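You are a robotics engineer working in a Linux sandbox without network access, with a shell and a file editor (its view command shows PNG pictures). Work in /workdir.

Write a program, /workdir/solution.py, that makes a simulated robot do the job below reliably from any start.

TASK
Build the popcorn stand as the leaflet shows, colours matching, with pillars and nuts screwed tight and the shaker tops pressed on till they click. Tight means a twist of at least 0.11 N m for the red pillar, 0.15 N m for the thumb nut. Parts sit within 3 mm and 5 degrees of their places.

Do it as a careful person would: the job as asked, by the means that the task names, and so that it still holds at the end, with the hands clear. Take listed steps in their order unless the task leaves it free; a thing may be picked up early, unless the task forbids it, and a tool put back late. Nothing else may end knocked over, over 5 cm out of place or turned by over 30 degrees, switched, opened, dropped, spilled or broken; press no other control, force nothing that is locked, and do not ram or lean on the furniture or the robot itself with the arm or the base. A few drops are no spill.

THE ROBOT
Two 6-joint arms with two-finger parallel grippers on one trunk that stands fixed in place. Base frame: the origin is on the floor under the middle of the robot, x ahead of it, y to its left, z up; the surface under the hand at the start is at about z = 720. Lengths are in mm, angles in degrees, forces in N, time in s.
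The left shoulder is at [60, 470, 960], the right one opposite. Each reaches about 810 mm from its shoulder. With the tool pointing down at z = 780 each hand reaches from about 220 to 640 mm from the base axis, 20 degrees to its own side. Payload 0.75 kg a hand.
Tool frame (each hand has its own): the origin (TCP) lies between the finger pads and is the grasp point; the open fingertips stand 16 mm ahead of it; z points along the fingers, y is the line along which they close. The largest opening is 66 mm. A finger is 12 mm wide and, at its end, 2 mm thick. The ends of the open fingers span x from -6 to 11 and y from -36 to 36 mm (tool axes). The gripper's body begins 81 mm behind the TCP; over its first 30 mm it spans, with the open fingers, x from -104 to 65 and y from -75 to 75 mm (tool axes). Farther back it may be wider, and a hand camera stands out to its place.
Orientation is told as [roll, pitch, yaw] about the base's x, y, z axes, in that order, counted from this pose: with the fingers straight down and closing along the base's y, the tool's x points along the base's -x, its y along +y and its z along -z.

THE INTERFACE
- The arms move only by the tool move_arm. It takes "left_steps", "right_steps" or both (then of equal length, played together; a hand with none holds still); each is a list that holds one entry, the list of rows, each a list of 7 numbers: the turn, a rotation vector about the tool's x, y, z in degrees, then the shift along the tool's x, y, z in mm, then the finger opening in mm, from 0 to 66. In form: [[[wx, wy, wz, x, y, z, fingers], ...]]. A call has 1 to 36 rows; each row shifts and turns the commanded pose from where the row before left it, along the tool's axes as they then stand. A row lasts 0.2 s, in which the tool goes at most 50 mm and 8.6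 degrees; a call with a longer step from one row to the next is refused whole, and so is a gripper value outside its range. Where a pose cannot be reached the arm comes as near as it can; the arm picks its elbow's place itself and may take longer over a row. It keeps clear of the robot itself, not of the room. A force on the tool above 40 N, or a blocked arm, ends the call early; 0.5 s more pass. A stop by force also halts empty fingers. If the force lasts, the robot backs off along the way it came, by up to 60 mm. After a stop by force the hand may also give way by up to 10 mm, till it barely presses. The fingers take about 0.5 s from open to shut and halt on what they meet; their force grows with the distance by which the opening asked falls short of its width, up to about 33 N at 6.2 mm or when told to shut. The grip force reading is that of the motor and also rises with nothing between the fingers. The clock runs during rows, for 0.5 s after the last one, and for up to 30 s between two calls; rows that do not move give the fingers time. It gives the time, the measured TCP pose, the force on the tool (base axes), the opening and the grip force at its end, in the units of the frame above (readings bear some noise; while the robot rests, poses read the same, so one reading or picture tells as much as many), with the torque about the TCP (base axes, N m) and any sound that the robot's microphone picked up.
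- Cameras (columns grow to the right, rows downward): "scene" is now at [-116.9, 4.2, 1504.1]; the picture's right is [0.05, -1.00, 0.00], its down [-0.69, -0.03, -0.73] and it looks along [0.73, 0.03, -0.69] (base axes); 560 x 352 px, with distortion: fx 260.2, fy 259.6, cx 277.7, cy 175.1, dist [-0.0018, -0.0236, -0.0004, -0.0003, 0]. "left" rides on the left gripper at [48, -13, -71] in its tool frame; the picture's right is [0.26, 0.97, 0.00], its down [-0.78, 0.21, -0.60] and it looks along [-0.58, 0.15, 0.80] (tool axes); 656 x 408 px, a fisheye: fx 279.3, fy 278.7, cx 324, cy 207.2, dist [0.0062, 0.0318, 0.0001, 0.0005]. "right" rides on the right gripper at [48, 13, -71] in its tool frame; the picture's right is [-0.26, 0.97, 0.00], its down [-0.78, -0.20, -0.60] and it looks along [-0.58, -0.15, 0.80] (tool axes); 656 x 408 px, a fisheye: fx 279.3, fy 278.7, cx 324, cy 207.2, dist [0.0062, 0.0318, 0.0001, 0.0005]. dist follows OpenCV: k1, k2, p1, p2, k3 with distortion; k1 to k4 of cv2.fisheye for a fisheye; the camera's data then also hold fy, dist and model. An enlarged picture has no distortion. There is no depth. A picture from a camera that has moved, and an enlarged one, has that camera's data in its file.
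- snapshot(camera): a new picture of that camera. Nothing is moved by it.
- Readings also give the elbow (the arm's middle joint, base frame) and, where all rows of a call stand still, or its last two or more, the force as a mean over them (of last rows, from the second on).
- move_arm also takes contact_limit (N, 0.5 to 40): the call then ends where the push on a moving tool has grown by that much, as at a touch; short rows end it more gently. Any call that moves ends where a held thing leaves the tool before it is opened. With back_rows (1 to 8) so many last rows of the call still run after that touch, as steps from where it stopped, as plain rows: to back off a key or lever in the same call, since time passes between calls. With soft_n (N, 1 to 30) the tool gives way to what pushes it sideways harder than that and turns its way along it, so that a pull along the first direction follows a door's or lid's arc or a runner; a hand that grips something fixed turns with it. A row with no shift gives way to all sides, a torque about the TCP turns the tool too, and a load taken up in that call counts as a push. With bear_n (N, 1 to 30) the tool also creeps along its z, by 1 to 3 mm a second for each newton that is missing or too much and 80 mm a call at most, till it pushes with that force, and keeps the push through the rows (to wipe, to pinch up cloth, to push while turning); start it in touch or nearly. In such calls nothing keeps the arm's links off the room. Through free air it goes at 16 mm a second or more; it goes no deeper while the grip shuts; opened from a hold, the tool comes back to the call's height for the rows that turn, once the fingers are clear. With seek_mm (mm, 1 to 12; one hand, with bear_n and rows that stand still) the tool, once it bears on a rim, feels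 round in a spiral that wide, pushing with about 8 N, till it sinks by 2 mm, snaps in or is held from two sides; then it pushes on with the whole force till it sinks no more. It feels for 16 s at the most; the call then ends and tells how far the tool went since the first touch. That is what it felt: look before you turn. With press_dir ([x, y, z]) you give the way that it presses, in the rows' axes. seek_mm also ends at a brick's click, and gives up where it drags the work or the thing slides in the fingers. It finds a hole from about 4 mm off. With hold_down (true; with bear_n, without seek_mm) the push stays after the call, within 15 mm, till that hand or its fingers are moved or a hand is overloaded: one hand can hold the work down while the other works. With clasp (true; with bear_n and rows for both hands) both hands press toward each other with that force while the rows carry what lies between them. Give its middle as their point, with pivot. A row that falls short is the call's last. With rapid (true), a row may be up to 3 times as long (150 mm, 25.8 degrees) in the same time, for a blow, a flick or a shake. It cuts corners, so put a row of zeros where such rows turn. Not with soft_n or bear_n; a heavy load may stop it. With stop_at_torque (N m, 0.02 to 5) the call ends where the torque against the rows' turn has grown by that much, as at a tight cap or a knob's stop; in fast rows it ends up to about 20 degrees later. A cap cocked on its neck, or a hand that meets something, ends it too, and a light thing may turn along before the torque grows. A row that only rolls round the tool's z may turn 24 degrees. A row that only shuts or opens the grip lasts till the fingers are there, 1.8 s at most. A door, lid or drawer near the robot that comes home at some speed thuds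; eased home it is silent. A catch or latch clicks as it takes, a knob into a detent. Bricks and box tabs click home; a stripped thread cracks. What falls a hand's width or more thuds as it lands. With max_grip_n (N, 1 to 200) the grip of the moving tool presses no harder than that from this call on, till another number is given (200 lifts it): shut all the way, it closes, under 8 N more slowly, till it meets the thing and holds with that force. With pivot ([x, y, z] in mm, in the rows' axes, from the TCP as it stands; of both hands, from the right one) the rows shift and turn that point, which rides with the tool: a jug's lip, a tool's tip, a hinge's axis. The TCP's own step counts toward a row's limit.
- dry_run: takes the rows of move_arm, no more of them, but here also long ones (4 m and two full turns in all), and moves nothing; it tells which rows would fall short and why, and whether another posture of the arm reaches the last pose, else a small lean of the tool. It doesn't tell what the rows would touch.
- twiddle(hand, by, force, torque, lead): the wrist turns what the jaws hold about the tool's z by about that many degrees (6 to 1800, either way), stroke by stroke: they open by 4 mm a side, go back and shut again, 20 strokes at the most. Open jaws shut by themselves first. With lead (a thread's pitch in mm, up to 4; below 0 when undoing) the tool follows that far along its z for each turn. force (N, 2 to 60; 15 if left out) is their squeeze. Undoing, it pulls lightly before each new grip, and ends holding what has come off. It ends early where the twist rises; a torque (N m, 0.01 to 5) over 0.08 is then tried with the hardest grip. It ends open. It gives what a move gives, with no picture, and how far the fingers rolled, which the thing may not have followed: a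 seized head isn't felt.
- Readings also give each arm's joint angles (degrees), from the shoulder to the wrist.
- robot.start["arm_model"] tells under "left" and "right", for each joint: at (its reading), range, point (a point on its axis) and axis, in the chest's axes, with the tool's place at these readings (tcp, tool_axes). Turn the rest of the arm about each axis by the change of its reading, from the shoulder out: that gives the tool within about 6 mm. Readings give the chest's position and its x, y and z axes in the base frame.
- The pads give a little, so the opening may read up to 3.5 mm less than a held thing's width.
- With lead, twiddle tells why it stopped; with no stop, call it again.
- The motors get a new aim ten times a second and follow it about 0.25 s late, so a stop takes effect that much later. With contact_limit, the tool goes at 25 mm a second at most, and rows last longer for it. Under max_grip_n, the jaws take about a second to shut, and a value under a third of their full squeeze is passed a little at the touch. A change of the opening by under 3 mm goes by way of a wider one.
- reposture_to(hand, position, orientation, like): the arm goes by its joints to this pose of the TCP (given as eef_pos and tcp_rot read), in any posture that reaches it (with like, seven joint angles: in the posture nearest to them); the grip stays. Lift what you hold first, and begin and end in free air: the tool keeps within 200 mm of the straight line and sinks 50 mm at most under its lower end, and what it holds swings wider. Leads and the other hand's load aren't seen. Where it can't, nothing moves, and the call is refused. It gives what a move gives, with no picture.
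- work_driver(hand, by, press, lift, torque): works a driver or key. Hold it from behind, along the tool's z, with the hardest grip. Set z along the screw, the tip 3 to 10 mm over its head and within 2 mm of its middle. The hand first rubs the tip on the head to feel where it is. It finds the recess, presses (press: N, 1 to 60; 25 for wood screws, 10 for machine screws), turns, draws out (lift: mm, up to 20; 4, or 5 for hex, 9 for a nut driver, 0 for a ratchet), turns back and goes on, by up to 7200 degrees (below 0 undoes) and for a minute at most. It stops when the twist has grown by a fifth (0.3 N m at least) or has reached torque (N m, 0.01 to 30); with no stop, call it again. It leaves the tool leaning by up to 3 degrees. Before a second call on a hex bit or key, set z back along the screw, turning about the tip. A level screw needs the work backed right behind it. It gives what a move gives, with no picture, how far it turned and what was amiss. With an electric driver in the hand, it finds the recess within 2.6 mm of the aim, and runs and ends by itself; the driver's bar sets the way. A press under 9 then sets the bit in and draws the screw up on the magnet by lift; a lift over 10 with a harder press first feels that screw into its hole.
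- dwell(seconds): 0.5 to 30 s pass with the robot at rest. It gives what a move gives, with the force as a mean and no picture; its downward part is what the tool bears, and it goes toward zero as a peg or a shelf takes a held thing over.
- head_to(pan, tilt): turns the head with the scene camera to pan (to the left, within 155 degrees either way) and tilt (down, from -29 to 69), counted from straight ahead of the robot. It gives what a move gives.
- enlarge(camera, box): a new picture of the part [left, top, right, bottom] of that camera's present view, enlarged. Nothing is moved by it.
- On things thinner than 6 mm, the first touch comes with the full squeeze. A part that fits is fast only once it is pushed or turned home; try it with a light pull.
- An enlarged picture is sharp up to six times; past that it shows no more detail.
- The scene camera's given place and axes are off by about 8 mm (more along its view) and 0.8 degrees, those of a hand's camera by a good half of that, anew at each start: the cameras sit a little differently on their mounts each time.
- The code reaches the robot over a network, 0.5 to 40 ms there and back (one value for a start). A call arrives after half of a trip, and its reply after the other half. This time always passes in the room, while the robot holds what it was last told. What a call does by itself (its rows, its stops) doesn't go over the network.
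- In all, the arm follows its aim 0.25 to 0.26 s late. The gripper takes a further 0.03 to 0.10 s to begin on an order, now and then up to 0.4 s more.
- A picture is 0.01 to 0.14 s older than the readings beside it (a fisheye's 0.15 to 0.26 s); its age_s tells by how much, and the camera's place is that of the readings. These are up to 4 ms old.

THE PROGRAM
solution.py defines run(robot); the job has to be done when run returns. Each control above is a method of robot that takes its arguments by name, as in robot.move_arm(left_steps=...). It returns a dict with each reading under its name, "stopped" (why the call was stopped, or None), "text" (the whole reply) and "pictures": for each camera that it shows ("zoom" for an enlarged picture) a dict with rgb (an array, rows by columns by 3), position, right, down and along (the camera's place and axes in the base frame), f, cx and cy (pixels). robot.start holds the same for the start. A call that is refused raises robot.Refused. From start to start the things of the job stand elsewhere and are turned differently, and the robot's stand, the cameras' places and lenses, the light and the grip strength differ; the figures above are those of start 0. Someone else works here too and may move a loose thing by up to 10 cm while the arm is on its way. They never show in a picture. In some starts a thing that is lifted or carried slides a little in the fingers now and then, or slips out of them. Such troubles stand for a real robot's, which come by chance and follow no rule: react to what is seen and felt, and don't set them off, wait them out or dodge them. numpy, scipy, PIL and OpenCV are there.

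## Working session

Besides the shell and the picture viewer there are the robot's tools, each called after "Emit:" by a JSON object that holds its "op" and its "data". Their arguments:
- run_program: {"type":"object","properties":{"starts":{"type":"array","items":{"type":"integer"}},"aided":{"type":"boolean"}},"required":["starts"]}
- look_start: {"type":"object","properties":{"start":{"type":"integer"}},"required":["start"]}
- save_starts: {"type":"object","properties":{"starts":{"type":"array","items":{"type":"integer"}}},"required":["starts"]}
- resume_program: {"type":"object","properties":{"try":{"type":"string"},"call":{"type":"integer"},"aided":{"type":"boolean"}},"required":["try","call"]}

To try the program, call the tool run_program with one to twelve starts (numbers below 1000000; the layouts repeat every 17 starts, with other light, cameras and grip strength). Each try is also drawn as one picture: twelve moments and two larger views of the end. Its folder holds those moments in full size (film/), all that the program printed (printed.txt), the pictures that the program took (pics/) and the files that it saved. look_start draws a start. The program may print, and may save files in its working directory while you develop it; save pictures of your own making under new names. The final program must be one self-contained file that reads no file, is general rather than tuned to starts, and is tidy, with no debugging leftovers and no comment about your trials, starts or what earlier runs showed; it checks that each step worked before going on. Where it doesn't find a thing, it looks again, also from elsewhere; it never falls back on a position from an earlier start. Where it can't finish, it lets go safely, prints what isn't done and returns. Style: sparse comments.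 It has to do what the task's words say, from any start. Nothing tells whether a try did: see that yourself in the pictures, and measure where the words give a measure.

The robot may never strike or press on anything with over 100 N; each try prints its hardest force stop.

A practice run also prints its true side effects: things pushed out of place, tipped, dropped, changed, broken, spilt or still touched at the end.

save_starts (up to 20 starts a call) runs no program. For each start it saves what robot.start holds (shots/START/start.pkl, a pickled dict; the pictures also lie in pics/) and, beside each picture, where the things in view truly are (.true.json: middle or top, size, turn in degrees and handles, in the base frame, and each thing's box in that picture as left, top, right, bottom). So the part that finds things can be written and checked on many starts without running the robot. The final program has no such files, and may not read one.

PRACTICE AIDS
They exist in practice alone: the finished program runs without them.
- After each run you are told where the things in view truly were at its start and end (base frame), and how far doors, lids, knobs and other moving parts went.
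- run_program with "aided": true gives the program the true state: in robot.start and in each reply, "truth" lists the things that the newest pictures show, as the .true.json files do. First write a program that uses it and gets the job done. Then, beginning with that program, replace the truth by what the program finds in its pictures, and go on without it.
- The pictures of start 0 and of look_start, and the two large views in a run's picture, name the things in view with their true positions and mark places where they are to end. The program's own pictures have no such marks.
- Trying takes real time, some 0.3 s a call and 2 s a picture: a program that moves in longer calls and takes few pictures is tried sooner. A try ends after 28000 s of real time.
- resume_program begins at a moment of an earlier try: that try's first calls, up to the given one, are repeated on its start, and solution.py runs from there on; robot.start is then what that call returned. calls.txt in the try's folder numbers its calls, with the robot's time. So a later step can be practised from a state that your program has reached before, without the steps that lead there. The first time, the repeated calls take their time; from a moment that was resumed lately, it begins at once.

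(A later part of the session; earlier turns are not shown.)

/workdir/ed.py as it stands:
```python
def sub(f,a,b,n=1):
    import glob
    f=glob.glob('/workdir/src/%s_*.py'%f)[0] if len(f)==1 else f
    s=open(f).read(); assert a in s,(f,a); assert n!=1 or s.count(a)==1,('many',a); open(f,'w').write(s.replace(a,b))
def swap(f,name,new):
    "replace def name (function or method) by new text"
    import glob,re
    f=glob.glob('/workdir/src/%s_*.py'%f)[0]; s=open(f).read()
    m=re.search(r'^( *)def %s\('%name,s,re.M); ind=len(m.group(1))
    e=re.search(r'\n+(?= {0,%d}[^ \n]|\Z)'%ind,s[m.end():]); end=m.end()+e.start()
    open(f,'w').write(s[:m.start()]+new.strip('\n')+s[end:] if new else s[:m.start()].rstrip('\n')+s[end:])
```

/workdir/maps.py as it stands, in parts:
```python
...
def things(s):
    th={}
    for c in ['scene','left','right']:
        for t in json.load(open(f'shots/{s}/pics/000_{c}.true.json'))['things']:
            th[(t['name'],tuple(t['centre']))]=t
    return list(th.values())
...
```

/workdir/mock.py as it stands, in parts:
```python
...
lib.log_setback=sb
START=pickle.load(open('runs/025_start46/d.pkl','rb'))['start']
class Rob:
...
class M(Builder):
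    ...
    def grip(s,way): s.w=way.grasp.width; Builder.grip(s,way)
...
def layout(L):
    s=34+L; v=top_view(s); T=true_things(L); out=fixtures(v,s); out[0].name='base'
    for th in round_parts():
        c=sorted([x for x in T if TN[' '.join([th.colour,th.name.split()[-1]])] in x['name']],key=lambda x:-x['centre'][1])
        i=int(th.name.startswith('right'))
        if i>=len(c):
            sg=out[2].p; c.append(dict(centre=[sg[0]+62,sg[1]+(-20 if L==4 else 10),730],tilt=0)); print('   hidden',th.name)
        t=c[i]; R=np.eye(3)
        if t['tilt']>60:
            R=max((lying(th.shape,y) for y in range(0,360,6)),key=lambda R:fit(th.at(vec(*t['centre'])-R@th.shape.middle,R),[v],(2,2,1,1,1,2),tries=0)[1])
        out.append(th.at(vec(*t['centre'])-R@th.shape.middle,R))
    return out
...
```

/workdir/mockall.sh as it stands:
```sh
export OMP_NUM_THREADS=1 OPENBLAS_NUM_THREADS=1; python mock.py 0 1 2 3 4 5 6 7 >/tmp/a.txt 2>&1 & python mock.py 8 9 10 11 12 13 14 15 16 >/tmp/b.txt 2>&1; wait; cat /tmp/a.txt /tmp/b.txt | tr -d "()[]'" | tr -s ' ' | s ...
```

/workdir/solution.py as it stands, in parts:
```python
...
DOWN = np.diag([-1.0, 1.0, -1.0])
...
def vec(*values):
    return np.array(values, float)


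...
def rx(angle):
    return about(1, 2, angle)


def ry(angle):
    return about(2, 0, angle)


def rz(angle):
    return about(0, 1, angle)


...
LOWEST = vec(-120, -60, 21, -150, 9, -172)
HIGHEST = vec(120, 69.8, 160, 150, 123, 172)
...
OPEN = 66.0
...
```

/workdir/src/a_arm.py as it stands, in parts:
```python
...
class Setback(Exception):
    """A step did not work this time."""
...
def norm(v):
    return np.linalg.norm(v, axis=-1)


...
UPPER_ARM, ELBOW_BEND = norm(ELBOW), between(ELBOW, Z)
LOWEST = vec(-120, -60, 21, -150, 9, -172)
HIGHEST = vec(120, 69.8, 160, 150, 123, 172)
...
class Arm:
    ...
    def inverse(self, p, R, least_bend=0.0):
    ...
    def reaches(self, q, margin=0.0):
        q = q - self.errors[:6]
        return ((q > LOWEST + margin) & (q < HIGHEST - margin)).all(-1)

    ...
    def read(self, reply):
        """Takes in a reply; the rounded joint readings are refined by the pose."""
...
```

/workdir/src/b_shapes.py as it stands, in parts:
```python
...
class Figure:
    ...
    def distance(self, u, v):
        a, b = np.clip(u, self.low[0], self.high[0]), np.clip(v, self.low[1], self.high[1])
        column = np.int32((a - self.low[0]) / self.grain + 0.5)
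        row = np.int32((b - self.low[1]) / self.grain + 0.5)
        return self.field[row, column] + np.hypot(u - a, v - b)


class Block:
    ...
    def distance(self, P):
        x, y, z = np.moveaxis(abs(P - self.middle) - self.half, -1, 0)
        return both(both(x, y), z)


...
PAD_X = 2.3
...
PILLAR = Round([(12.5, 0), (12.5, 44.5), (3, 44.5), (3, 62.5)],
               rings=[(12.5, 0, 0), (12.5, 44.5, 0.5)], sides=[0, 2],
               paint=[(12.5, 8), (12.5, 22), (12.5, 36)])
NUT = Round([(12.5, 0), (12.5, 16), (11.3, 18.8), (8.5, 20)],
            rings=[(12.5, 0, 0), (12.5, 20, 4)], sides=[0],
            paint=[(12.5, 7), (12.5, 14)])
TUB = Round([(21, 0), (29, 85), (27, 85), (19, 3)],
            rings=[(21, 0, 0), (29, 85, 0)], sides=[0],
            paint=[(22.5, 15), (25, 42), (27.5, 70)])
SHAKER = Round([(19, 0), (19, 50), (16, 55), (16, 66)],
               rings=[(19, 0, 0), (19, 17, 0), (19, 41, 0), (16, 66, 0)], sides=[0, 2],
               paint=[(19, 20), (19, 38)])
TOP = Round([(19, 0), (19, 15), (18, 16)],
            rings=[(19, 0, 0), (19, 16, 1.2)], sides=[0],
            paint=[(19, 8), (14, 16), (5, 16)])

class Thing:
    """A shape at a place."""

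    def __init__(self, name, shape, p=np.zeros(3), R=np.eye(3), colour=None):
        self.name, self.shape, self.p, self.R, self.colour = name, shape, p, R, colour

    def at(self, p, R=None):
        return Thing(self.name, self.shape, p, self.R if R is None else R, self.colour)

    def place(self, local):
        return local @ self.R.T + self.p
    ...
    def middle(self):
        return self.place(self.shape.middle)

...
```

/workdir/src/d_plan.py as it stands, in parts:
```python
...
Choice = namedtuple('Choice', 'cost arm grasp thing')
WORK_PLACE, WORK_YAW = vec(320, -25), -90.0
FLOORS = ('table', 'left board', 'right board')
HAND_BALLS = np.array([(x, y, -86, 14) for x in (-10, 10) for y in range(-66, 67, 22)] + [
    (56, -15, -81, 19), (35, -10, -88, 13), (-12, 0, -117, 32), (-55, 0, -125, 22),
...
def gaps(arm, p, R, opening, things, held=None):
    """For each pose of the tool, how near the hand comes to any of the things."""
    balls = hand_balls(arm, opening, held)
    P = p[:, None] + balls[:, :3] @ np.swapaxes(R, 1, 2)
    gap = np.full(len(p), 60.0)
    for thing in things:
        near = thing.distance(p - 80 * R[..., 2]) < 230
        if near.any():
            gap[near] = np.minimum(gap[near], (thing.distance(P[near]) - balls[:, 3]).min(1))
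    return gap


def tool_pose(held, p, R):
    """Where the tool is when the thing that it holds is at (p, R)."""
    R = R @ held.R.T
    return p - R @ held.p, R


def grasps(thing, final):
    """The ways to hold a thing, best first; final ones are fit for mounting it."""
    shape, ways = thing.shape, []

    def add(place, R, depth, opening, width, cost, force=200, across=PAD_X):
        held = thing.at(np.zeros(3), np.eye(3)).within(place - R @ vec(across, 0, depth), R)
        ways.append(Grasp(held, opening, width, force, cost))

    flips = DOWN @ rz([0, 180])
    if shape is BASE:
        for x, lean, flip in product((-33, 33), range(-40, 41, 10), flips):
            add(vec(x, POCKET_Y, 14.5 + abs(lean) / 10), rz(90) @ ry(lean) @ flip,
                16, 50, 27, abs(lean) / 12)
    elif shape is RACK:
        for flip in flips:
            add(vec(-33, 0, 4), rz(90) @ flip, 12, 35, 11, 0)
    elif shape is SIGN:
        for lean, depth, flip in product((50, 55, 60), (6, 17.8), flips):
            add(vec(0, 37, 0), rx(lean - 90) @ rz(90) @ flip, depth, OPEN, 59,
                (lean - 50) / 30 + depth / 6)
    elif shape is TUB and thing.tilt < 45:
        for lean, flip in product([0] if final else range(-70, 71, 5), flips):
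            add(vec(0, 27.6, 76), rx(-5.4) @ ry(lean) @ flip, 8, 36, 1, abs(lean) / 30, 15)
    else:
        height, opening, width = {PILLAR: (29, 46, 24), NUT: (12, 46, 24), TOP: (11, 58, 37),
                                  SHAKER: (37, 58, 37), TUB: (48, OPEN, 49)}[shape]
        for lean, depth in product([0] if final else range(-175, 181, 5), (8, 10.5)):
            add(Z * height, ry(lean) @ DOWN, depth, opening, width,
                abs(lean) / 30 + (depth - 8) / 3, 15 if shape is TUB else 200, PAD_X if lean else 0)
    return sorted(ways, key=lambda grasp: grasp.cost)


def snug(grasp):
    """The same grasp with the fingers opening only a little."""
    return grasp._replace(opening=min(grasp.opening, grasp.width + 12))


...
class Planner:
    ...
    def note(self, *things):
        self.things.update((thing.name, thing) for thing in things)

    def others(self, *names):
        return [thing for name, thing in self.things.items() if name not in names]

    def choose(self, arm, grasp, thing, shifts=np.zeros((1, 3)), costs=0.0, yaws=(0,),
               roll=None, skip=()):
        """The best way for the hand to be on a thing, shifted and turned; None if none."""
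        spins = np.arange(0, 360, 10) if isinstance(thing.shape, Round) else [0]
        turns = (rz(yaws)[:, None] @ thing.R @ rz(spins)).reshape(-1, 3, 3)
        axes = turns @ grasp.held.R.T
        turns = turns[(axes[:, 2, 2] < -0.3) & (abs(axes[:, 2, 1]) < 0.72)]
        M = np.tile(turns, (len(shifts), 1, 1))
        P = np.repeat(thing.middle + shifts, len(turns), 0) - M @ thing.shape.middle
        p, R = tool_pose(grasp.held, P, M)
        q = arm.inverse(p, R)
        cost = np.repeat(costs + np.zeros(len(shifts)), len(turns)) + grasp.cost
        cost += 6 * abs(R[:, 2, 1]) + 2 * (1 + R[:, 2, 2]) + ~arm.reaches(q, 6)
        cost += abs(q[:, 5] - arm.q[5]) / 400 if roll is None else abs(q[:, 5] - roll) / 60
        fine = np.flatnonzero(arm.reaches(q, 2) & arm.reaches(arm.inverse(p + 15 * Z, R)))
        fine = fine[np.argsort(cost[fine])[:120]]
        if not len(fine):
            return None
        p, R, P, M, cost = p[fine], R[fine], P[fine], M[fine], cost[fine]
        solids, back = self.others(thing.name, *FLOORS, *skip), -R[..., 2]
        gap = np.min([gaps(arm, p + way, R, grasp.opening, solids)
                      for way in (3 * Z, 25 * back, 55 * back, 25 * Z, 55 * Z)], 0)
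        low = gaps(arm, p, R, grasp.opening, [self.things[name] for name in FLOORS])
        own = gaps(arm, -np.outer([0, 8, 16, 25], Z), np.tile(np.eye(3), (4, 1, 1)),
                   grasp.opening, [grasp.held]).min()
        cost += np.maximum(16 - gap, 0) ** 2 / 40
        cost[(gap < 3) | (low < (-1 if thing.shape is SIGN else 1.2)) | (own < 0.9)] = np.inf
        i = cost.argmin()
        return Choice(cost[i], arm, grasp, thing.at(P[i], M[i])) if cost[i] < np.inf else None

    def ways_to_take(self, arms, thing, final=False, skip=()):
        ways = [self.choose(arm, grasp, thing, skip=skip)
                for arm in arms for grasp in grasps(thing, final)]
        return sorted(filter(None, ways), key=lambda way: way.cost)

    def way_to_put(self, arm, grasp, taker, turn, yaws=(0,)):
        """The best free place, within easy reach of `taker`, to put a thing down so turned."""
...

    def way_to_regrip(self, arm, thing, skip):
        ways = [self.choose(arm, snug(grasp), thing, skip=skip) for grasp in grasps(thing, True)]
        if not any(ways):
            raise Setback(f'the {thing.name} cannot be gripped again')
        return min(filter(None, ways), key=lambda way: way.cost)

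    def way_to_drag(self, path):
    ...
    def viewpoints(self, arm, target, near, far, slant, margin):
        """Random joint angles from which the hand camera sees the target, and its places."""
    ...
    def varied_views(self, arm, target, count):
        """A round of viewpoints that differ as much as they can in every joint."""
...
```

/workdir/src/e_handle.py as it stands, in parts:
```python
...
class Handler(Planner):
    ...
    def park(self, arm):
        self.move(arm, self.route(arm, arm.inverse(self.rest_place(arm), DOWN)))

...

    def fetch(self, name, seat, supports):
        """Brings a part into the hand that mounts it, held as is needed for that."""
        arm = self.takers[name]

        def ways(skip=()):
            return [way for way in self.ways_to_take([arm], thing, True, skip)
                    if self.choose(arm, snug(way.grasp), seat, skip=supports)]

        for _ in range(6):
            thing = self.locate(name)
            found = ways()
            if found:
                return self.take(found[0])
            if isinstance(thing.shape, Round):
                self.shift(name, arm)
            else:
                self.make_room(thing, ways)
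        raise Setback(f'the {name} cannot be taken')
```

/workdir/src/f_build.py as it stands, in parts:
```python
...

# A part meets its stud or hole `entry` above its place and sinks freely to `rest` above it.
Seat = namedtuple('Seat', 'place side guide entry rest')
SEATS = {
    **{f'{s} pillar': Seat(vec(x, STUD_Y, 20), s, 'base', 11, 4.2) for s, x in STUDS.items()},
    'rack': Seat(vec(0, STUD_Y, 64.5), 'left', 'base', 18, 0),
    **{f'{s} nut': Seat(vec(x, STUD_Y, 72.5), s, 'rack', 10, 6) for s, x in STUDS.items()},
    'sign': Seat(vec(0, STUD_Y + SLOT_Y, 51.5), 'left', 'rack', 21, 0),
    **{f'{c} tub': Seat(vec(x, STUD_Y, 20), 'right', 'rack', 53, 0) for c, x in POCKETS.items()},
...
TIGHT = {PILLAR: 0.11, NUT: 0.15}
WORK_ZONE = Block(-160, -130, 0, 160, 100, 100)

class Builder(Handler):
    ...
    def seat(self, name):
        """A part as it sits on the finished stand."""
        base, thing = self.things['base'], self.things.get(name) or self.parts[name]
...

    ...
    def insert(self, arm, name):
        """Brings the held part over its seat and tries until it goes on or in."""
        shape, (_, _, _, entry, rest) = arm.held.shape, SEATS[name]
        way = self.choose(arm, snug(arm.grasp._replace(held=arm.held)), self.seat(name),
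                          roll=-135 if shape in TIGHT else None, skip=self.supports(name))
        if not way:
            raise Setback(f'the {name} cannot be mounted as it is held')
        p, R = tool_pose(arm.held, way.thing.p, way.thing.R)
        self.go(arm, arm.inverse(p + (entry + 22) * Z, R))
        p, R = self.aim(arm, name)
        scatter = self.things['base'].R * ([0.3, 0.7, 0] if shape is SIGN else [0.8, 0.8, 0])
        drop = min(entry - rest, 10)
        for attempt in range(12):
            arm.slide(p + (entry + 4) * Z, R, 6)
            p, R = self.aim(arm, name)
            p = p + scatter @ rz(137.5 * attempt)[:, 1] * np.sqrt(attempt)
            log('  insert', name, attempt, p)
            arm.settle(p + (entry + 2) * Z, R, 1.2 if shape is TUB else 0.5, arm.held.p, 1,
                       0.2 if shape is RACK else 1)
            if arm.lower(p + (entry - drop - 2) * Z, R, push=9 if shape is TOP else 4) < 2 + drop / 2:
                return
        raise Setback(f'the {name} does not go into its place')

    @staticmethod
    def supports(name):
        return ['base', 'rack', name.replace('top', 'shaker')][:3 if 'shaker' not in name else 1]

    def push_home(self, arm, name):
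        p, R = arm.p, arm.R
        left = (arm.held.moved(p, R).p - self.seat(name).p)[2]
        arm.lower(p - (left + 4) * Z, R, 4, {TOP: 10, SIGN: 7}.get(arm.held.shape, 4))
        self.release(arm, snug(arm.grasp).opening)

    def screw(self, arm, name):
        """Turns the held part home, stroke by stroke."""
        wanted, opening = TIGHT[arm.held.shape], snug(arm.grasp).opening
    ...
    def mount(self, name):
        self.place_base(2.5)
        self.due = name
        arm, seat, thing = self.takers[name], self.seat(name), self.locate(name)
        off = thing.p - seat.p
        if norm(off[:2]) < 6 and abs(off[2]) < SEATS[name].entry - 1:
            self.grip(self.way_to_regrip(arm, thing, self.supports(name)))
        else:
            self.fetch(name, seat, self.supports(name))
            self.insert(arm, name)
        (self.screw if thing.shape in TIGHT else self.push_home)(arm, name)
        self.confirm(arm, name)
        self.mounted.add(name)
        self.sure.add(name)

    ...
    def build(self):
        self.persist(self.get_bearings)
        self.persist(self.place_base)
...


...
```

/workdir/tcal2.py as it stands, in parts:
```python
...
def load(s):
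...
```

```bash
cd /workdir && python - <<'E'
from ed import *
import pickle
print(pickle.load(open('runs/025_start46/d.pkl','rb'))['start']['arm_model']['right']['range'])
sub('a',"LOWEST = vec(-120, -60, 21, -150, 9, -172)","LOWEST = vec(-120, -60, 21, -150, 4, -172)")
sub('a',"""        q = q - self.errors[:6]
        return ((q > LOWEST + margin) & (q < HIGHEST - margin)).all(-1)""","""        q, margin = q - self.errors[:6], margin * vec(1, 0.3, 1, 1, 1, 1)
        return ((q > LOWEST + margin) & (q < HIGHEST - margin)).all(-1)""")
sub('d',"""        for lean, flip in product([0] if final else range(-70, 71, 5), flips):
            add(vec(0, 27.6, 76), rx(-5.4) @ ry(lean) @ flip, 8, 36, 1, abs(lean) / 30, 15)
    else:
        height, opening, width = {PILLAR: (29, 46, 24), NUT: (12, 46, 24), TOP: (11, 58, 37),
                                  SHAKER: (37, 58, 37), TUB: (48, OPEN, 49)}[shape]
        for lean, depth in product([0] if final else range(-175, 181, 5), (8, 10.5)):
            add(Z * height, ry(lean) @ DOWN, depth, opening, width,
                abs(lean) / 30 + (depth - 8) / 3, 15 if shape is TUB else 200, PAD_X if lean else 0)
""","""        for lean, depth, flip in product([0] if final else range(-60, 61, 5), depths, flips):
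            add(vec(0, 27.6, 76), rx(-5.4) @ ry(lean) @ flip, depth, 36, 1,
                abs(lean) / 30 + depths[depth], 15)
    else:
        for (height, opening, width, cost), lean, depth in product(
                WAISTS[shape][:1 if final else None], [0] if final else range(-175, 181, 5), depths):
            add(Z * height, ry(lean) @ DOWN, depth, opening, width,
                cost + abs(lean) / 30 + depths[depth], 15 if shape is TUB else 200, PAD_X if lean else 0)
""")
sub('d',"""    flips = DOWN @ rz([0, 180])
""","""    flips = DOWN @ rz([0, 180])
    depths = {8: 0, 10.5: 0.8} if final else {8: 0, 10.5: 0.8, 13: 4}
""")
sub('d',"HAND_BALLS = ","""# Where a round part can be held across: height, opening, width and a cost.
WAISTS = {PILLAR: [(29, 46, 24, 0)], NUT: [(12, 46, 24, 0)], TOP: [(11, 58, 37, 0)],
          SHAKER: [(37, 58, 37, 0), (59, 58, 31, 3)], TUB: [(48, OPEN, 49, 0)]}
HAND_BALLS = """)
sub('d',"WORK_PLACE, WORK_YAW = vec(320, -25)","WORK_PLACE, WORK_YAW = vec(320, -35)")
sub('d',"roll=None, skip=()):","roll=None, skip=(), rise=15):")
sub('d',"""        fine = np.flatnonzero(arm.reaches(q, 2) & arm.reaches(arm.inverse(p + 15 * Z, R)))
""","""        above, behind = arm.inverse(p + rise * Z, R), arm.inverse(p - 45 * R[..., 2], R)
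        swerve = np.maximum(abs(above - q), abs(behind - q))[:, [3, 5]].max(1)
        cost += swerve / 30
        fine = np.flatnonzero(arm.reaches(q, 2) & arm.reaches(above) & arm.reaches(behind) & (swerve < 45))
""")
sub('d',"""    def way_to_regrip(self, arm, thing, skip):
        ways = [self.choose(arm, snug(grasp), thing, skip=skip) for grasp in grasps(thing, True)]
        if not any(ways):
            raise Setback(f'the {thing.name} cannot be gripped again')
        return min(filter(None, ways), key=lambda way: way.cost)
""","""    def way_to_mount(self, arm, grasp, seat):
        under = ['base', 'rack'] + [seat.name.replace('top', 'shaker')]
        return self.choose(arm, snug(grasp), seat, roll=-135 if seat.shape in TIGHT else None,
                           skip=under[:1 if seat.shape is SHAKER else 3], rise=SEATS[seat.name].entry + 22)
""")
s=open('src/f_build.py').read()
i,j=s.index('# A part meets'),s.index('WORK_ZONE')
blk=s[i:j]; open('src/f_build.py','w').write(s[:i]+s[j:])
sub('b',"\n\nclass Thing:","\n# The parts in the leaflet's order: place on the base, arm, and the part to aim by.\n"+blk+"\n\nclass Thing:")
sub('f',"""        way = self.choose(arm, snug(arm.grasp._replace(held=arm.held)), self.seat(name),
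                          roll=-135 if shape in TIGHT else None, skip=self.supports(name))
""","""        way = self.way_to_mount(arm, arm.grasp._replace(held=arm.held), self.seat(name))
""")
sub('f',"""    @staticmethod
    def supports(name):
        return ['base', 'rack', name.replace('top', 'shaker')][:3 if 'shaker' not in name else 1]

""","")
sub('f',"""        if norm(off[:2]) < 6 and abs(off[2]) < SEATS[name].entry - 1:
            self.grip(self.way_to_regrip(arm, thing, self.supports(name)))
        else:
            self.fetch(name, seat, self.supports(name))
""","""        ways = [self.way_to_mount(arm, grasp, thing) for grasp in grasps(thing, True)]
        if norm(off[:2]) < 6 and abs(off[2]) < SEATS[name].entry - 1 and any(ways):
            self.grip(next(filter(None, ways)))
        else:
            self.fetch(name, seat)
""")
sub('e',"def fetch(self, name, seat, supports):","def fetch(self, name, seat):")
sub('e',"if self.choose(arm, snug(way.grasp), seat, skip=supports)]","if self.way_to_mount(arm, way.grasp, seat)]")
sub('mock.py',"        out.append(th.at(vec","""        elif t['tilt']>8:
            R=max((rz(y)@ry(t['tilt']) for y in range(0,360,10)),key=lambda R:min(o.distance(th.at(vec(*t['centre'])-R@th.shape.middle,R).cloud).min() for o in out if o.name!='table'))
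        out.append(th.at(vec""")
sub('mock.py',"centre=[sg[0]+62,sg[1]+(-20 if L==4 else 10),730]","centre=[sg[0]+62,sg[1]+10,730] if L!=8 else [700,-330,728]")
E
bash mockall.sh | grep -v "^ shift.* [0-3]\.[0-9], \|drag"
```

```text
[[-175.0, 175.0], [-104.0, 70.0], [0.0, 0.0], [2.0, 178.0], [-175.0, 175.0], [-105.0, 126.0], [-175.0, 175.0]]
L 0 cpu 22 robot 535
 shift blue tub right, 4.1, 340, -470, 745, 85
 shift blue tub right, 4.4, 610, -395, 772, 0
L 1 cpu 18 robot 544
 shift blue shaker right, 6.8, 445, -320, 762, 0
L 2 cpu 25 robot 574
 hidden right nut
L 3 cpu 17 robot 618
 shift left pillar left, 8.4, 267, 75, 771, 0
 shift right nut None
 shift sign left, 4.0, 460, 520, 729, 0
 shift blue shaker right, 6.9, 445, -305, 762, 0
L 4 cpu 26 robot 649
 shift right pillar None
 shift blue tub right, 4.2, 475, -500, 745, 85
 shift blue tub right, 6.6, 580, -290, 772, 0
L 5 cpu 15 robot 572
 UNREACH go None -8. 70. 23. -13. 110. -8.
 hidden right nut
L 6 cpu 12 robot 565
 shift right nut None
 shift red shaker right, 6.7, 445, -365, 762, 0
 shift yellow top right, 6.0, 445, -365, 737, 0
L 7 cpu 16 robot 564
 hidden blue top
L 8 cpu 45 robot 482
 shift blue top None
 SETBACK the blue top cannot be reached mount>fetch>shift>make_room 
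 FAILED
L 9 cpu 25 robot 575
 shift right nut right, 4.4, 535, -290, 739, 0
 shift red tub right, 7.5, 475, -395, 772, 0
 shift red shaker left, 5.8, 475, -95, 753, 0
L 10 cpu 14 robot 561
L 11 cpu 21 robot 364
 shift yellow tub None
 SETBACK the yellow tub cannot be reached mount>fetch>shift>make_room 
 FAILED
L 12 cpu 24 robot 366
 shift red tub None
 SETBACK the red tub cannot be reached mount>fetch>shift>make_room 
 FAILED
L 13 cpu 19 robot 595
 shift yellow shaker right, 4.6, 355, -305, 739, 90
 shift yellow shaker right, 4.5, 445, -365, 762, 0
L 14 cpu 10 robot 506
L 15 cpu 15 robot 563
L 16 cpu 29 robot 579
 shift right nut right, 6.5, 445, -305, 742, 90
 shift right nut right, 4.4, 430, -290, 739, 0
 shift right nut right, 4.2, 430, -290, 739, 0
```

```bash
cd /workdir && cat > why.py <<'E'
def why(B,name):
    th=B.things[name]; print(name,th.middle.round(),'axis',th.R[:,2].round(2),'near',[(o.name,int(o.distance(th.middle))) for o in B.others(name) if o.distance(th.middle)<110])
    for A in B.arms:
        rows=[]
        for g in grasps(th,False):
            M=th.R@rz(np.arange(0,360,10)); P=th.middle-M@th.shape.middle; p,R=tool_pose(g.held,P,M); q=A.inverse(p,R)
            ok=(R[:,2,2]<-.3)&(abs(R[:,2,1])<.72)
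            a,b=A.inverse(p+15*Z,R),A.inverse(p-45*R[...,2],R); sw=np.maximum(abs(a-q),abs(b-q))[:,[3,5]].max(1)
            for i in np.flatnonzero(ok&(q[:,2]>20)): rows.append((q[i,1],round(g.cost,1),R[i,:,2].round(2),round(R[i,2,1],2),q[i].round(1),b[i,3:].round(),round(sw[i]),i,g,p[i:i+1],R[i:i+1]))
        rows.sort(key=lambda r:r[0])
        for r in rows[:16:2]: print(A.side,*r[1:7],[(o.name,int(x)) for o in B.others(name) if (x:=gaps(A,r[9],r[10],r[8].opening,[o])[0])<10])
E
export OMP_NUM_THREADS=1 OPENBLAS_NUM_THREADS=1; (python - 11 <<'E' 2>&1 | tail -9 | cut -c1-200 > /tmp/a.txt
exec(open('mock.py').read());exec(open('why.py').read());why(B,'yellow tub')
E
) & python - 12 <<'E' 2>&1 | tail -9 | cut -c1-200
exec(open('mock.py').read());exec(open('why.py').read());why(B,'red tub')
E
wait; cat /tmp/a.txt
```

```text
red tub [ 741. -245.  745.] axis [1.   0.   0.09] near [('right board', 53), ('leaflet', 30), ('prop', 30), ('table', 25)]
right 8.5 [ 0.77  0.24 -0.6 ] -0.34 [  18.4   65.2   57.3  -10.5    4.1 -143.9] [-158.    2.    4.] 148 [('right board', -6), ('leaflet', -9), ('prop', -6), ('table', 4)]
right 8.5 [ 0.77  0.24 -0.6 ] 0.34 [18.2 65.3 56.4 -6.8  4.9 32.3] [-153.    1.  179.] 146 [('right board', 8), ('leaflet', -9), ('prop', -7), ('table', 7)]
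right 8.5 [ 0.76  0.35 -0.54] -0.5 [ 16.1  65.5  59.2 101.2   7.6 110.3] [134.  11.  77.] 34 [('right board', -8), ('leaflet', -5), ('prop', -4), ('table', 2)]
right 8.5 [ 0.76  0.35 -0.54] 0.5 [ 15.8  65.5  58.4  94.9   7.7 -63.6] [ 130.   11. -100.] 36 [('right board', -1), ('leaflet', -5), ('prop', -4), ('table', 2)]
right 8.3 [ 0.71  0.26 -0.66] -0.34 [  17.6   65.8   53.1    9.6   12.3 -164.3] [  19.    7. -173.] 9 [('right board', 6), ('leaflet', -8), ('prop', -6), ('table', 7)]
right 5.5 [ 0.82  0.22 -0.53] 0.34 [  19.1   65.9   58.6 -125.1    4.2  150.9] [-158.   10. -176.] 327 [('right board', 2), ('leaflet', -10), ('prop', -8), ('table', 6)]
right 5.5 [ 0.82  0.22 -0.53] -0.34 [  19.3   65.9   59.2 -130.9    4.8  -23. ] [-158.   10.    5.] 28 [('right board', -21), ('leaflet', -10), ('prop', -8), ('table', -10)]
right 5.3 [ 0.77  0.24 -0.6 ] 0.34 [18.2 66.  55.3 -6.2  5.3 31.7] [-147.    1.  173.] 141 [('right board', 7), ('leaflet', -9), ('prop', -7), ('table', 5)]
yellow tub [ 792. -298.  763.] axis [0. 0. 1.] near [('right board', 107), ('leaflet', 93), ('prop', 84), ('table', 43)]
right 6.0 [ 0.87  0.05 -0.5 ] -0.09 [ 13.8  64.2  53.  -71.3   9.8 -97.3] [-110.   11.  -57.] 40 [('red tub', 0)]
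right 6.0 [ 0.83  0.25 -0.5 ] 0.09 [ 14.8  64.3  52.6  31.9   3.5 140.8] [155.   5.  17.] 123 [('red tub', -2)]
right 6.0 [ 0.83  0.25 -0.5 ] -0.09 [ 14.8  64.4  51.6  24.8   4.3 -31.9] [ 151.    4. -158.] 126 []
right 5.8 [ 0.82  0.05 -0.57] -0.09 [  13.5   64.6   48.7  -34.    14.3 -134.7] [ -58.   10. -109.] 25 [('red tub', -2)]
right 5.8 [ 0.74  0.36 -0.57] 0.09 [ 11.9  64.8  48.3  43.6  17.1 122.8] [ 65.  14. 101.] 22 [('red tub', -9)]
right 6.0 [ 0.84  0.2  -0.5 ] 0.09 [ 10.5  64.9  50.6  27.7   5.  -22.7] [ 141.    4. -136.] 113 []
right 2.8 [ 0.87  0.05 -0.5 ] 0.09 [ 13.7  64.9  50.8 -63.7  10.2  74.9] [-105.   10.  117.] 42 []
right 2.8 [ 0.83  0.25 -0.5 ] 0.09 [ 14.8  65.1  51.3  27.8   3.9 145. ] [153.   4.  19.] 126 [('red tub', 0)]
```

```bash
cd /workdir && python - <<'E'
from ed import *
sub('d',"TUB: [(48, OPEN, 49, 0)]}","TUB: [(48, OPEN, 49, 0), (16, 54, 43, 3)]}")
E
export OMP_NUM_THREADS=1 OPENBLAS_NUM_THREADS=1; (python - 11 <<'E' 2>&1 | tail -22 | cut -c1-200 > /tmp/a.txt
exec(open('mock.py').read());th=B.things['yellow tub']
for t in B.things.values():
    if t.name not in B.mounted and isinstance(t.shape,Round): print(t.name,t.middle.round())
takes=B.ways_to_take(B.arms,th)
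for k in takes: print(k.arm.side,round(k.cost,1),round(k.grasp.held.tilt),B.way_to_put(k.arm,k.grasp,B.right,np.eye(3)))
print([(round(g.held.tilt),round(g.cost,1),gaps(B.right, -np.outer([0, 8, 16, 25], Z), np.tile(np.eye(3), (4, 1, 1)),g.opening, [g.held]).min().round()) for g in grasps(th,False) if g.held.tilt<126])
E
) & python - 12 <<'E' 2>&1 | tail -4 | cut -c1-200
exec(open('mock.py').read())
E
wait; cat /tmp/a.txt
```

```text
     shift blue tub ('right', (2.4), ([ 505., -125.,  762.]), 0)
     shift red tub ('right', (19.9), ([ 355., -470.,  745.]), 85)
     shift red tub ('right', (3.7), ([ 370., -455.,  762.]), 0)
     shift yellow top ('right', (2.2), ([ 445., -305.,  737.]), 0)
L 11 cpu 21 robot 364
     shift blue top ('right', (0.0), ([ 475., -395.,  737.]), 0)
     shift red shaker ('right', (0.0), ([ 280., -290.,  753.]), 0)
     drag right 22 of 27
     drag right 5 of 5
     shift right pillar ('left', (2.7), ([ 267., -145.,  771.]), 0)
     shift right nut ('left', (2.4), ([460., -80., 730.]), 0)
     shift yellow tub None
     SETBACK the yellow tub cannot be reached mount>fetch>shift>make_room 
     FAILED
yellow tub [ 792. -298.  763.]
red tub [ 599. -359.  772.]
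blue shaker [ 519. -202.  762.]
yellow shaker [ 369. -365.  753.]
yellow top [ 605. -506.  728.]
red top [ 486. -526.  728.]
blue top [ 475. -395.  737.]
red shaker [ 280. -290.  753.]
[(125, 1.8, np.float64(-1.0)), (125, 1.8, np.float64(-1.0)), (125, 1.8, np.float64(-1.0)), (125, 1.8, np.float64(-1.0)), (120, 2.0, np.float64(-1.0)), (120, 2.0, np.float64(-1.0)), (120, 2.0, np.float
```

```bash
cd /workdir && python - <<'E'
from ed import *
sub('d',"TUB: [(48, OPEN, 49, 0), (16, 54, 43, 3)]}","\n          TUB: [(52, OPEN, 53, 0), (70, OPEN, 56, 1), (16, 56, 46, 3)]}")
sub('d',"(59, 58, 31, 3)], \n","(59, 58, 31, 3)],\n")
sub('d',"""    elif shape is TUB and thing.tilt < 45:
        for lean, depth, flip in product([0] if final else range(-60, 61, 5), depths, flips):
            add(vec(0, 27.6, 76), rx(-5.4) @ ry(lean) @ flip, depth, 36, 1,
                abs(lean) / 30 + depths[depth], 15)
""","""    elif shape is TUB and final:
        for flip in flips:
            add(vec(0, 27.6, 76), rx(-5.4) @ flip, 8, 36, 3, 0, 15)
""")
E
bash mockall.sh | grep -v "^ shift.* [0-3]\.[0-9], \|drag"
```

```text
L 0 cpu 28 robot 532
 shift blue tub right, 4.1, 340, -470, 745, 85
 shift blue tub right, 4.4, 610, -395, 772, 0
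L 1 cpu 22 robot 543
 shift blue shaker right, 6.7, 445, -320, 762, 0
L 2 cpu 30 robot 571
 hidden right nut
L 3 cpu 26 robot 623
 shift left pillar left, 8.4, 267, 75, 771, 0
 shift right nut None
 shift sign left, 4.0, 460, 520, 729, 0
 shift blue shaker right, 6.9, 445, -305, 762, 0
L 4 cpu 43 robot 650
 shift right pillar None
 shift blue tub right, 4.7, 475, -500, 745, 85
 shift blue tub right, 8.5, 580, -305, 772, 0
L 5 cpu 15 robot 570
 UNREACH go None -8. 70. 23. -13. 110. -8.
 hidden right nut
L 6 cpu 20 robot 565
 shift right nut None
 shift red shaker right, 6.7, 445, -365, 762, 0
 shift yellow top right, 6.0, 445, -365, 737, 0
L 7 cpu 27 robot 565
 hidden blue top
L 8 cpu 51 robot 482
 shift blue top None
 SETBACK the blue top cannot be reached mount>fetch>shift>make_room 
 FAILED
L 9 cpu 28 robot 578
 shift right nut right, 4.4, 535, -290, 739, 0
 shift red tub right, 5.4, 475, -395, 772, 0
 shift red shaker left, 5.8, 475, -95, 753, 0
L 10 cpu 21 robot 570
L 11 cpu 23 robot 558
 shift yellow tub right, 5.4, 460, -290, 772, 0
L 12 cpu 65 robot 371
 shift red tub None
 SETBACK the red tub cannot be reached mount>fetch>shift>make_room 
 FAILED
L 13 cpu 32 robot 595
 shift yellow shaker right, 4.6, 355, -305, 739, 90
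 shift yellow shaker right, 4.5, 445, -365, 762, 0
L 14 cpu 15 robot 507
L 15 cpu 32 robot 562
L 16 cpu 36 robot 585
 shift right nut right, 6.5, 445, -305, 742, 90
 shift right nut right, 4.4, 430, -290, 739, 0
 shift right nut right, 4.2, 430, -290, 739, 0
 shift blue tub right, 4.0, 505, -125, 762, 0
```

```bash
cd /workdir
python build.py dev "until=rack" most=3
```

```text
1861 lines
```

Emit:
{"op": "run_program", "data": {"starts": [14], "aided": true}}

```text
start 14: the program ran to its end; ended at 57 s after 66 calls; force stops 0; side effects: none; picture: runs/026_start14/film.png
truly, at the start (base frame, mm): popcorn stand base middle [557.0, -3.0, 736.0], turned -85.0 degrees; tub rack middle [558.0, 295.0, 749.0], turned -90.0 degrees; popcorn sign middle [658.0, 295.0, 775.0], turned -90.0 degrees; blue striped popcorn tub middle [789.0, -388.0, 763.0], turned -41.0 degrees; salt shaker middle [641.0, -285.0, 762.0], turned 178.0 degrees; yellow striped popcorn tub middle [632.0, -203.0, 772.0], turned 29.0 degrees; cheese shaker middle [581.0, -482.0, 753.0], turned -157.0 degrees; red striped popcorn tub middle [320.0, -306.0, 763.0], turned -126.0 degrees; chilli shaker middle [456.0, -209.0, 762.0], turned 2.0 degrees; red pillar middle [450.0, 479.0, 751.0], turned -1.0 degrees; thumb nut middle [395.0, 184.0, 730.0], turned -54.0 degrees; red pillar middle [363.0, 300.0, 751.0], turned 64.0 degrees; thumb nut middle [378.0, -37.0, 730.0], turned 7.0 degrees; blue shaker top middle [552.0, -411.0, 737.0], turned -33.0 degrees; yellow shaker top middle [463.0, -490.0, 728.0], turned -113.0 degrees; red shaker top middle [475.0, -313.0, 737.0], turned 103.0 degrees
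truly, at the end (base frame, mm): popcorn stand base middle [557.0, -3.0, 736.0], turned -85.0 degrees; tub rack middle [558.0, 295.0, 749.0], turned -90.0 degrees; popcorn sign middle [658.0, 295.0, 775.0], turned -90.0 degrees; blue striped popcorn tub middle [789.0, -388.0, 763.0], turned -41.0 degrees; salt shaker middle [641.0, -285.0, 762.0], turned 178.0 degrees; yellow striped popcorn tub middle [632.0, -203.0, 772.0], turned 29.0 degrees; cheese shaker middle [581.0, -482.0, 753.0], turned -157.0 degrees; red striped popcorn tub middle [320.0, -306.0, 763.0], turned -126.0 degrees; chilli shaker middle [456.0, -209.0, 762.0], turned 2.0 degrees; red pillar middle [450.0, 479.0, 751.0], turned -1.0 degrees; thumb nut middle [395.0, 184.0, 730.0], turned -54.0 degrees; red pillar middle [363.0, 300.0, 751.0], turned 64.0 degrees; thumb nut middle [378.0, -37.0, 730.0], turned 7.0 degrees; blue shaker top middle [552.0, -411.0, 737.0], turned -33.0 degrees; yellow shaker top middle [463.0, -490.0, 728.0], turned -113.0 degrees; red shaker top middle [475.0, -313.0, 737.0], turned 103.0 degrees
t 56.4 ['15 no place to look from', '32 no place to look from', '49 no place to look from', '66 no place to look from']
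```

```bash
cd /workdir && python - <<'E'
from ed import *
sub('d',"gap = np.full(len(p), 60.0)","gap = np.full(len(p), 80.0)")
E
export OMP_NUM_THREADS=1 OPENBLAS_NUM_THREADS=1; python - <<'E' 2>&1 | tail -22 | cut -c1-200
sys=__import__('sys');sys.argv=['x']
exec(open('mock.py').read())
B=M(Rob()); B.note(*layout(14))
for A in B.arms:
    print(len(B.viewpoints(A,B.things['base'].middle,230,480,.5,70)[0]))
    B.park(A)
    for q in B.varied_views(A,B.things['base'].middle,9): r=B.rows; B.go(A,q,60); print(q.round(),A.p.round(),B.rows-r)
E
python build.py dev "until=rack" most=3
```

```text
689
[ -67.   57.   29.   32.   81. -151.] [399. -66. 927.] 31.0
[ -13.   52.   29.  -46.   88. -148.] [ 613.  196. 1015.] 16.5
[ -60.   -6.  123.   28.   21. -134.] [304. 112. 989.] 21.5
[-35.  10. 119. -98.  17. -60.] [433. 135. 940.] 13.5
[-44.   7. 128. 126.  12. -38.] [416. 171. 917.] 37.5
[-39.  30.  76.  -4.  53.  21.] [487. 107. 923.] 17.5
[-60.  -3. 122.  59.  18. 142.] [338. 101. 999.] 30.5
[-86.  29.  80.  59.  66. 146.] [256. -43. 980.] 9.5
[ -9.  47.  35. -39.  85. 153.] [ 629.  257. 1010.] 23.5
744
[  64.   15.  113.  -75.   25. -150.] [349. -52. 923.] 70.0
[  76.   63.   33.  -57.   82. -140.] [365.  84. 903.] 15.5
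[  2.  19. 107.  58.  66. -46.] [ 459. -303.  921.] 40.5
[  5.  62.  33.  52. 103.  -5.] [ 583. -268.  910.] 14.5
[44. 25. 76. -3. 61.  3.] [ 451. -104.  962.] 14.5
[ 76.  47.  33. -31.  91. 123.] [ 298.   69. 1000.] 17.5
[ 72.  -8. 141. -75.  27. 130.] [ 252. -164.  922.] 19.5
[ 22.  39.  69.  48.  54. 147.] [ 566. -134.  918.] 28.5
[ 28. -11. 134.  77.  10. 164.] [ 408. -247.  984.] 13.5
1861 lines
```

Emit:
{"op": "run_program", "data": {"starts": [14], "aided": true}}

```text
start 14: the program ran to its end; ended at 618 s after 490 calls; force stops 0; side effects: none; picture: runs/027_start14/film.png
truly, at the start (base frame, mm): popcorn stand base middle [557.0, -3.0, 736.0], turned -85.0 degrees; tub rack middle [558.0, 295.0, 749.0], turned -90.0 degrees; popcorn sign middle [658.0, 295.0, 775.0], turned -90.0 degrees; blue striped popcorn tub middle [789.0, -388.0, 763.0], turned -41.0 degrees; salt shaker middle [641.0, -285.0, 762.0], turned 178.0 degrees; yellow striped popcorn tub middle [632.0, -203.0, 772.0], turned 29.0 degrees; cheese shaker middle [581.0, -482.0, 753.0], turned -157.0 degrees; red striped popcorn tub middle [320.0, -306.0, 763.0], turned -126.0 degrees; chilli shaker middle [456.0, -209.0, 762.0], turned 2.0 degrees; red pillar middle [450.0, 479.0, 751.0], turned -1.0 degrees; thumb nut middle [395.0, 184.0, 730.0], turned -54.0 degrees; red pillar middle [363.0, 300.0, 751.0], turned 64.0 degrees; thumb nut middle [378.0, -37.0, 730.0], turned 7.0 degrees; blue shaker top middle [552.0, -411.0, 737.0], turned -33.0 degrees; yellow shaker top middle [463.0, -490.0, 728.0], turned -113.0 degrees; red shaker top middle [475.0, -313.0, 737.0], turned 103.0 degrees
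truly, at the end (base frame, mm): popcorn stand base middle [316.0, -38.0, 736.0], turned -90.0 degrees; tub rack middle [558.0, 295.0, 749.0], turned -90.0 degrees; popcorn sign middle [658.0, 295.0, 775.0], turned -90.0 degrees; blue striped popcorn tub middle [789.0, -388.0, 763.0], turned -41.0 degrees; salt shaker middle [641.0, -285.0, 762.0], turned 178.0 degrees; yellow striped popcorn tub middle [632.0, -203.0, 772.0], turned 29.0 degrees; cheese shaker middle [581.0, -482.0, 753.0], turned -157.0 degrees; red striped popcorn tub middle [320.0, -306.0, 763.0], turned -126.0 degrees; chilli shaker middle [456.0, -209.0, 762.0], turned 2.0 degrees; red pillar middle [339.0, 81.0, 771.0], turned 56.0 degrees; thumb nut middle [395.0, 184.0, 730.0], turned -54.0 degrees; red pillar middle [338.0, -157.0, 771.0], turned 57.0 degrees; thumb nut middle [383.0, -393.0, 730.0], turned 14.0 degrees; blue shaker top middle [552.0, -411.0, 737.0], turned -33.0 degrees; yellow shaker top middle [463.0, -490.0, 728.0], turned -113.0 degrees; red shaker top middle [475.0, -313.0, 737.0], turned 103.0 degrees
t 618.0 ['280 the left pillar does not sit right', '427 the right pillar does not sit right', '458 the right pillar does not sit right', '490 the right pillar does not sit right']
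```

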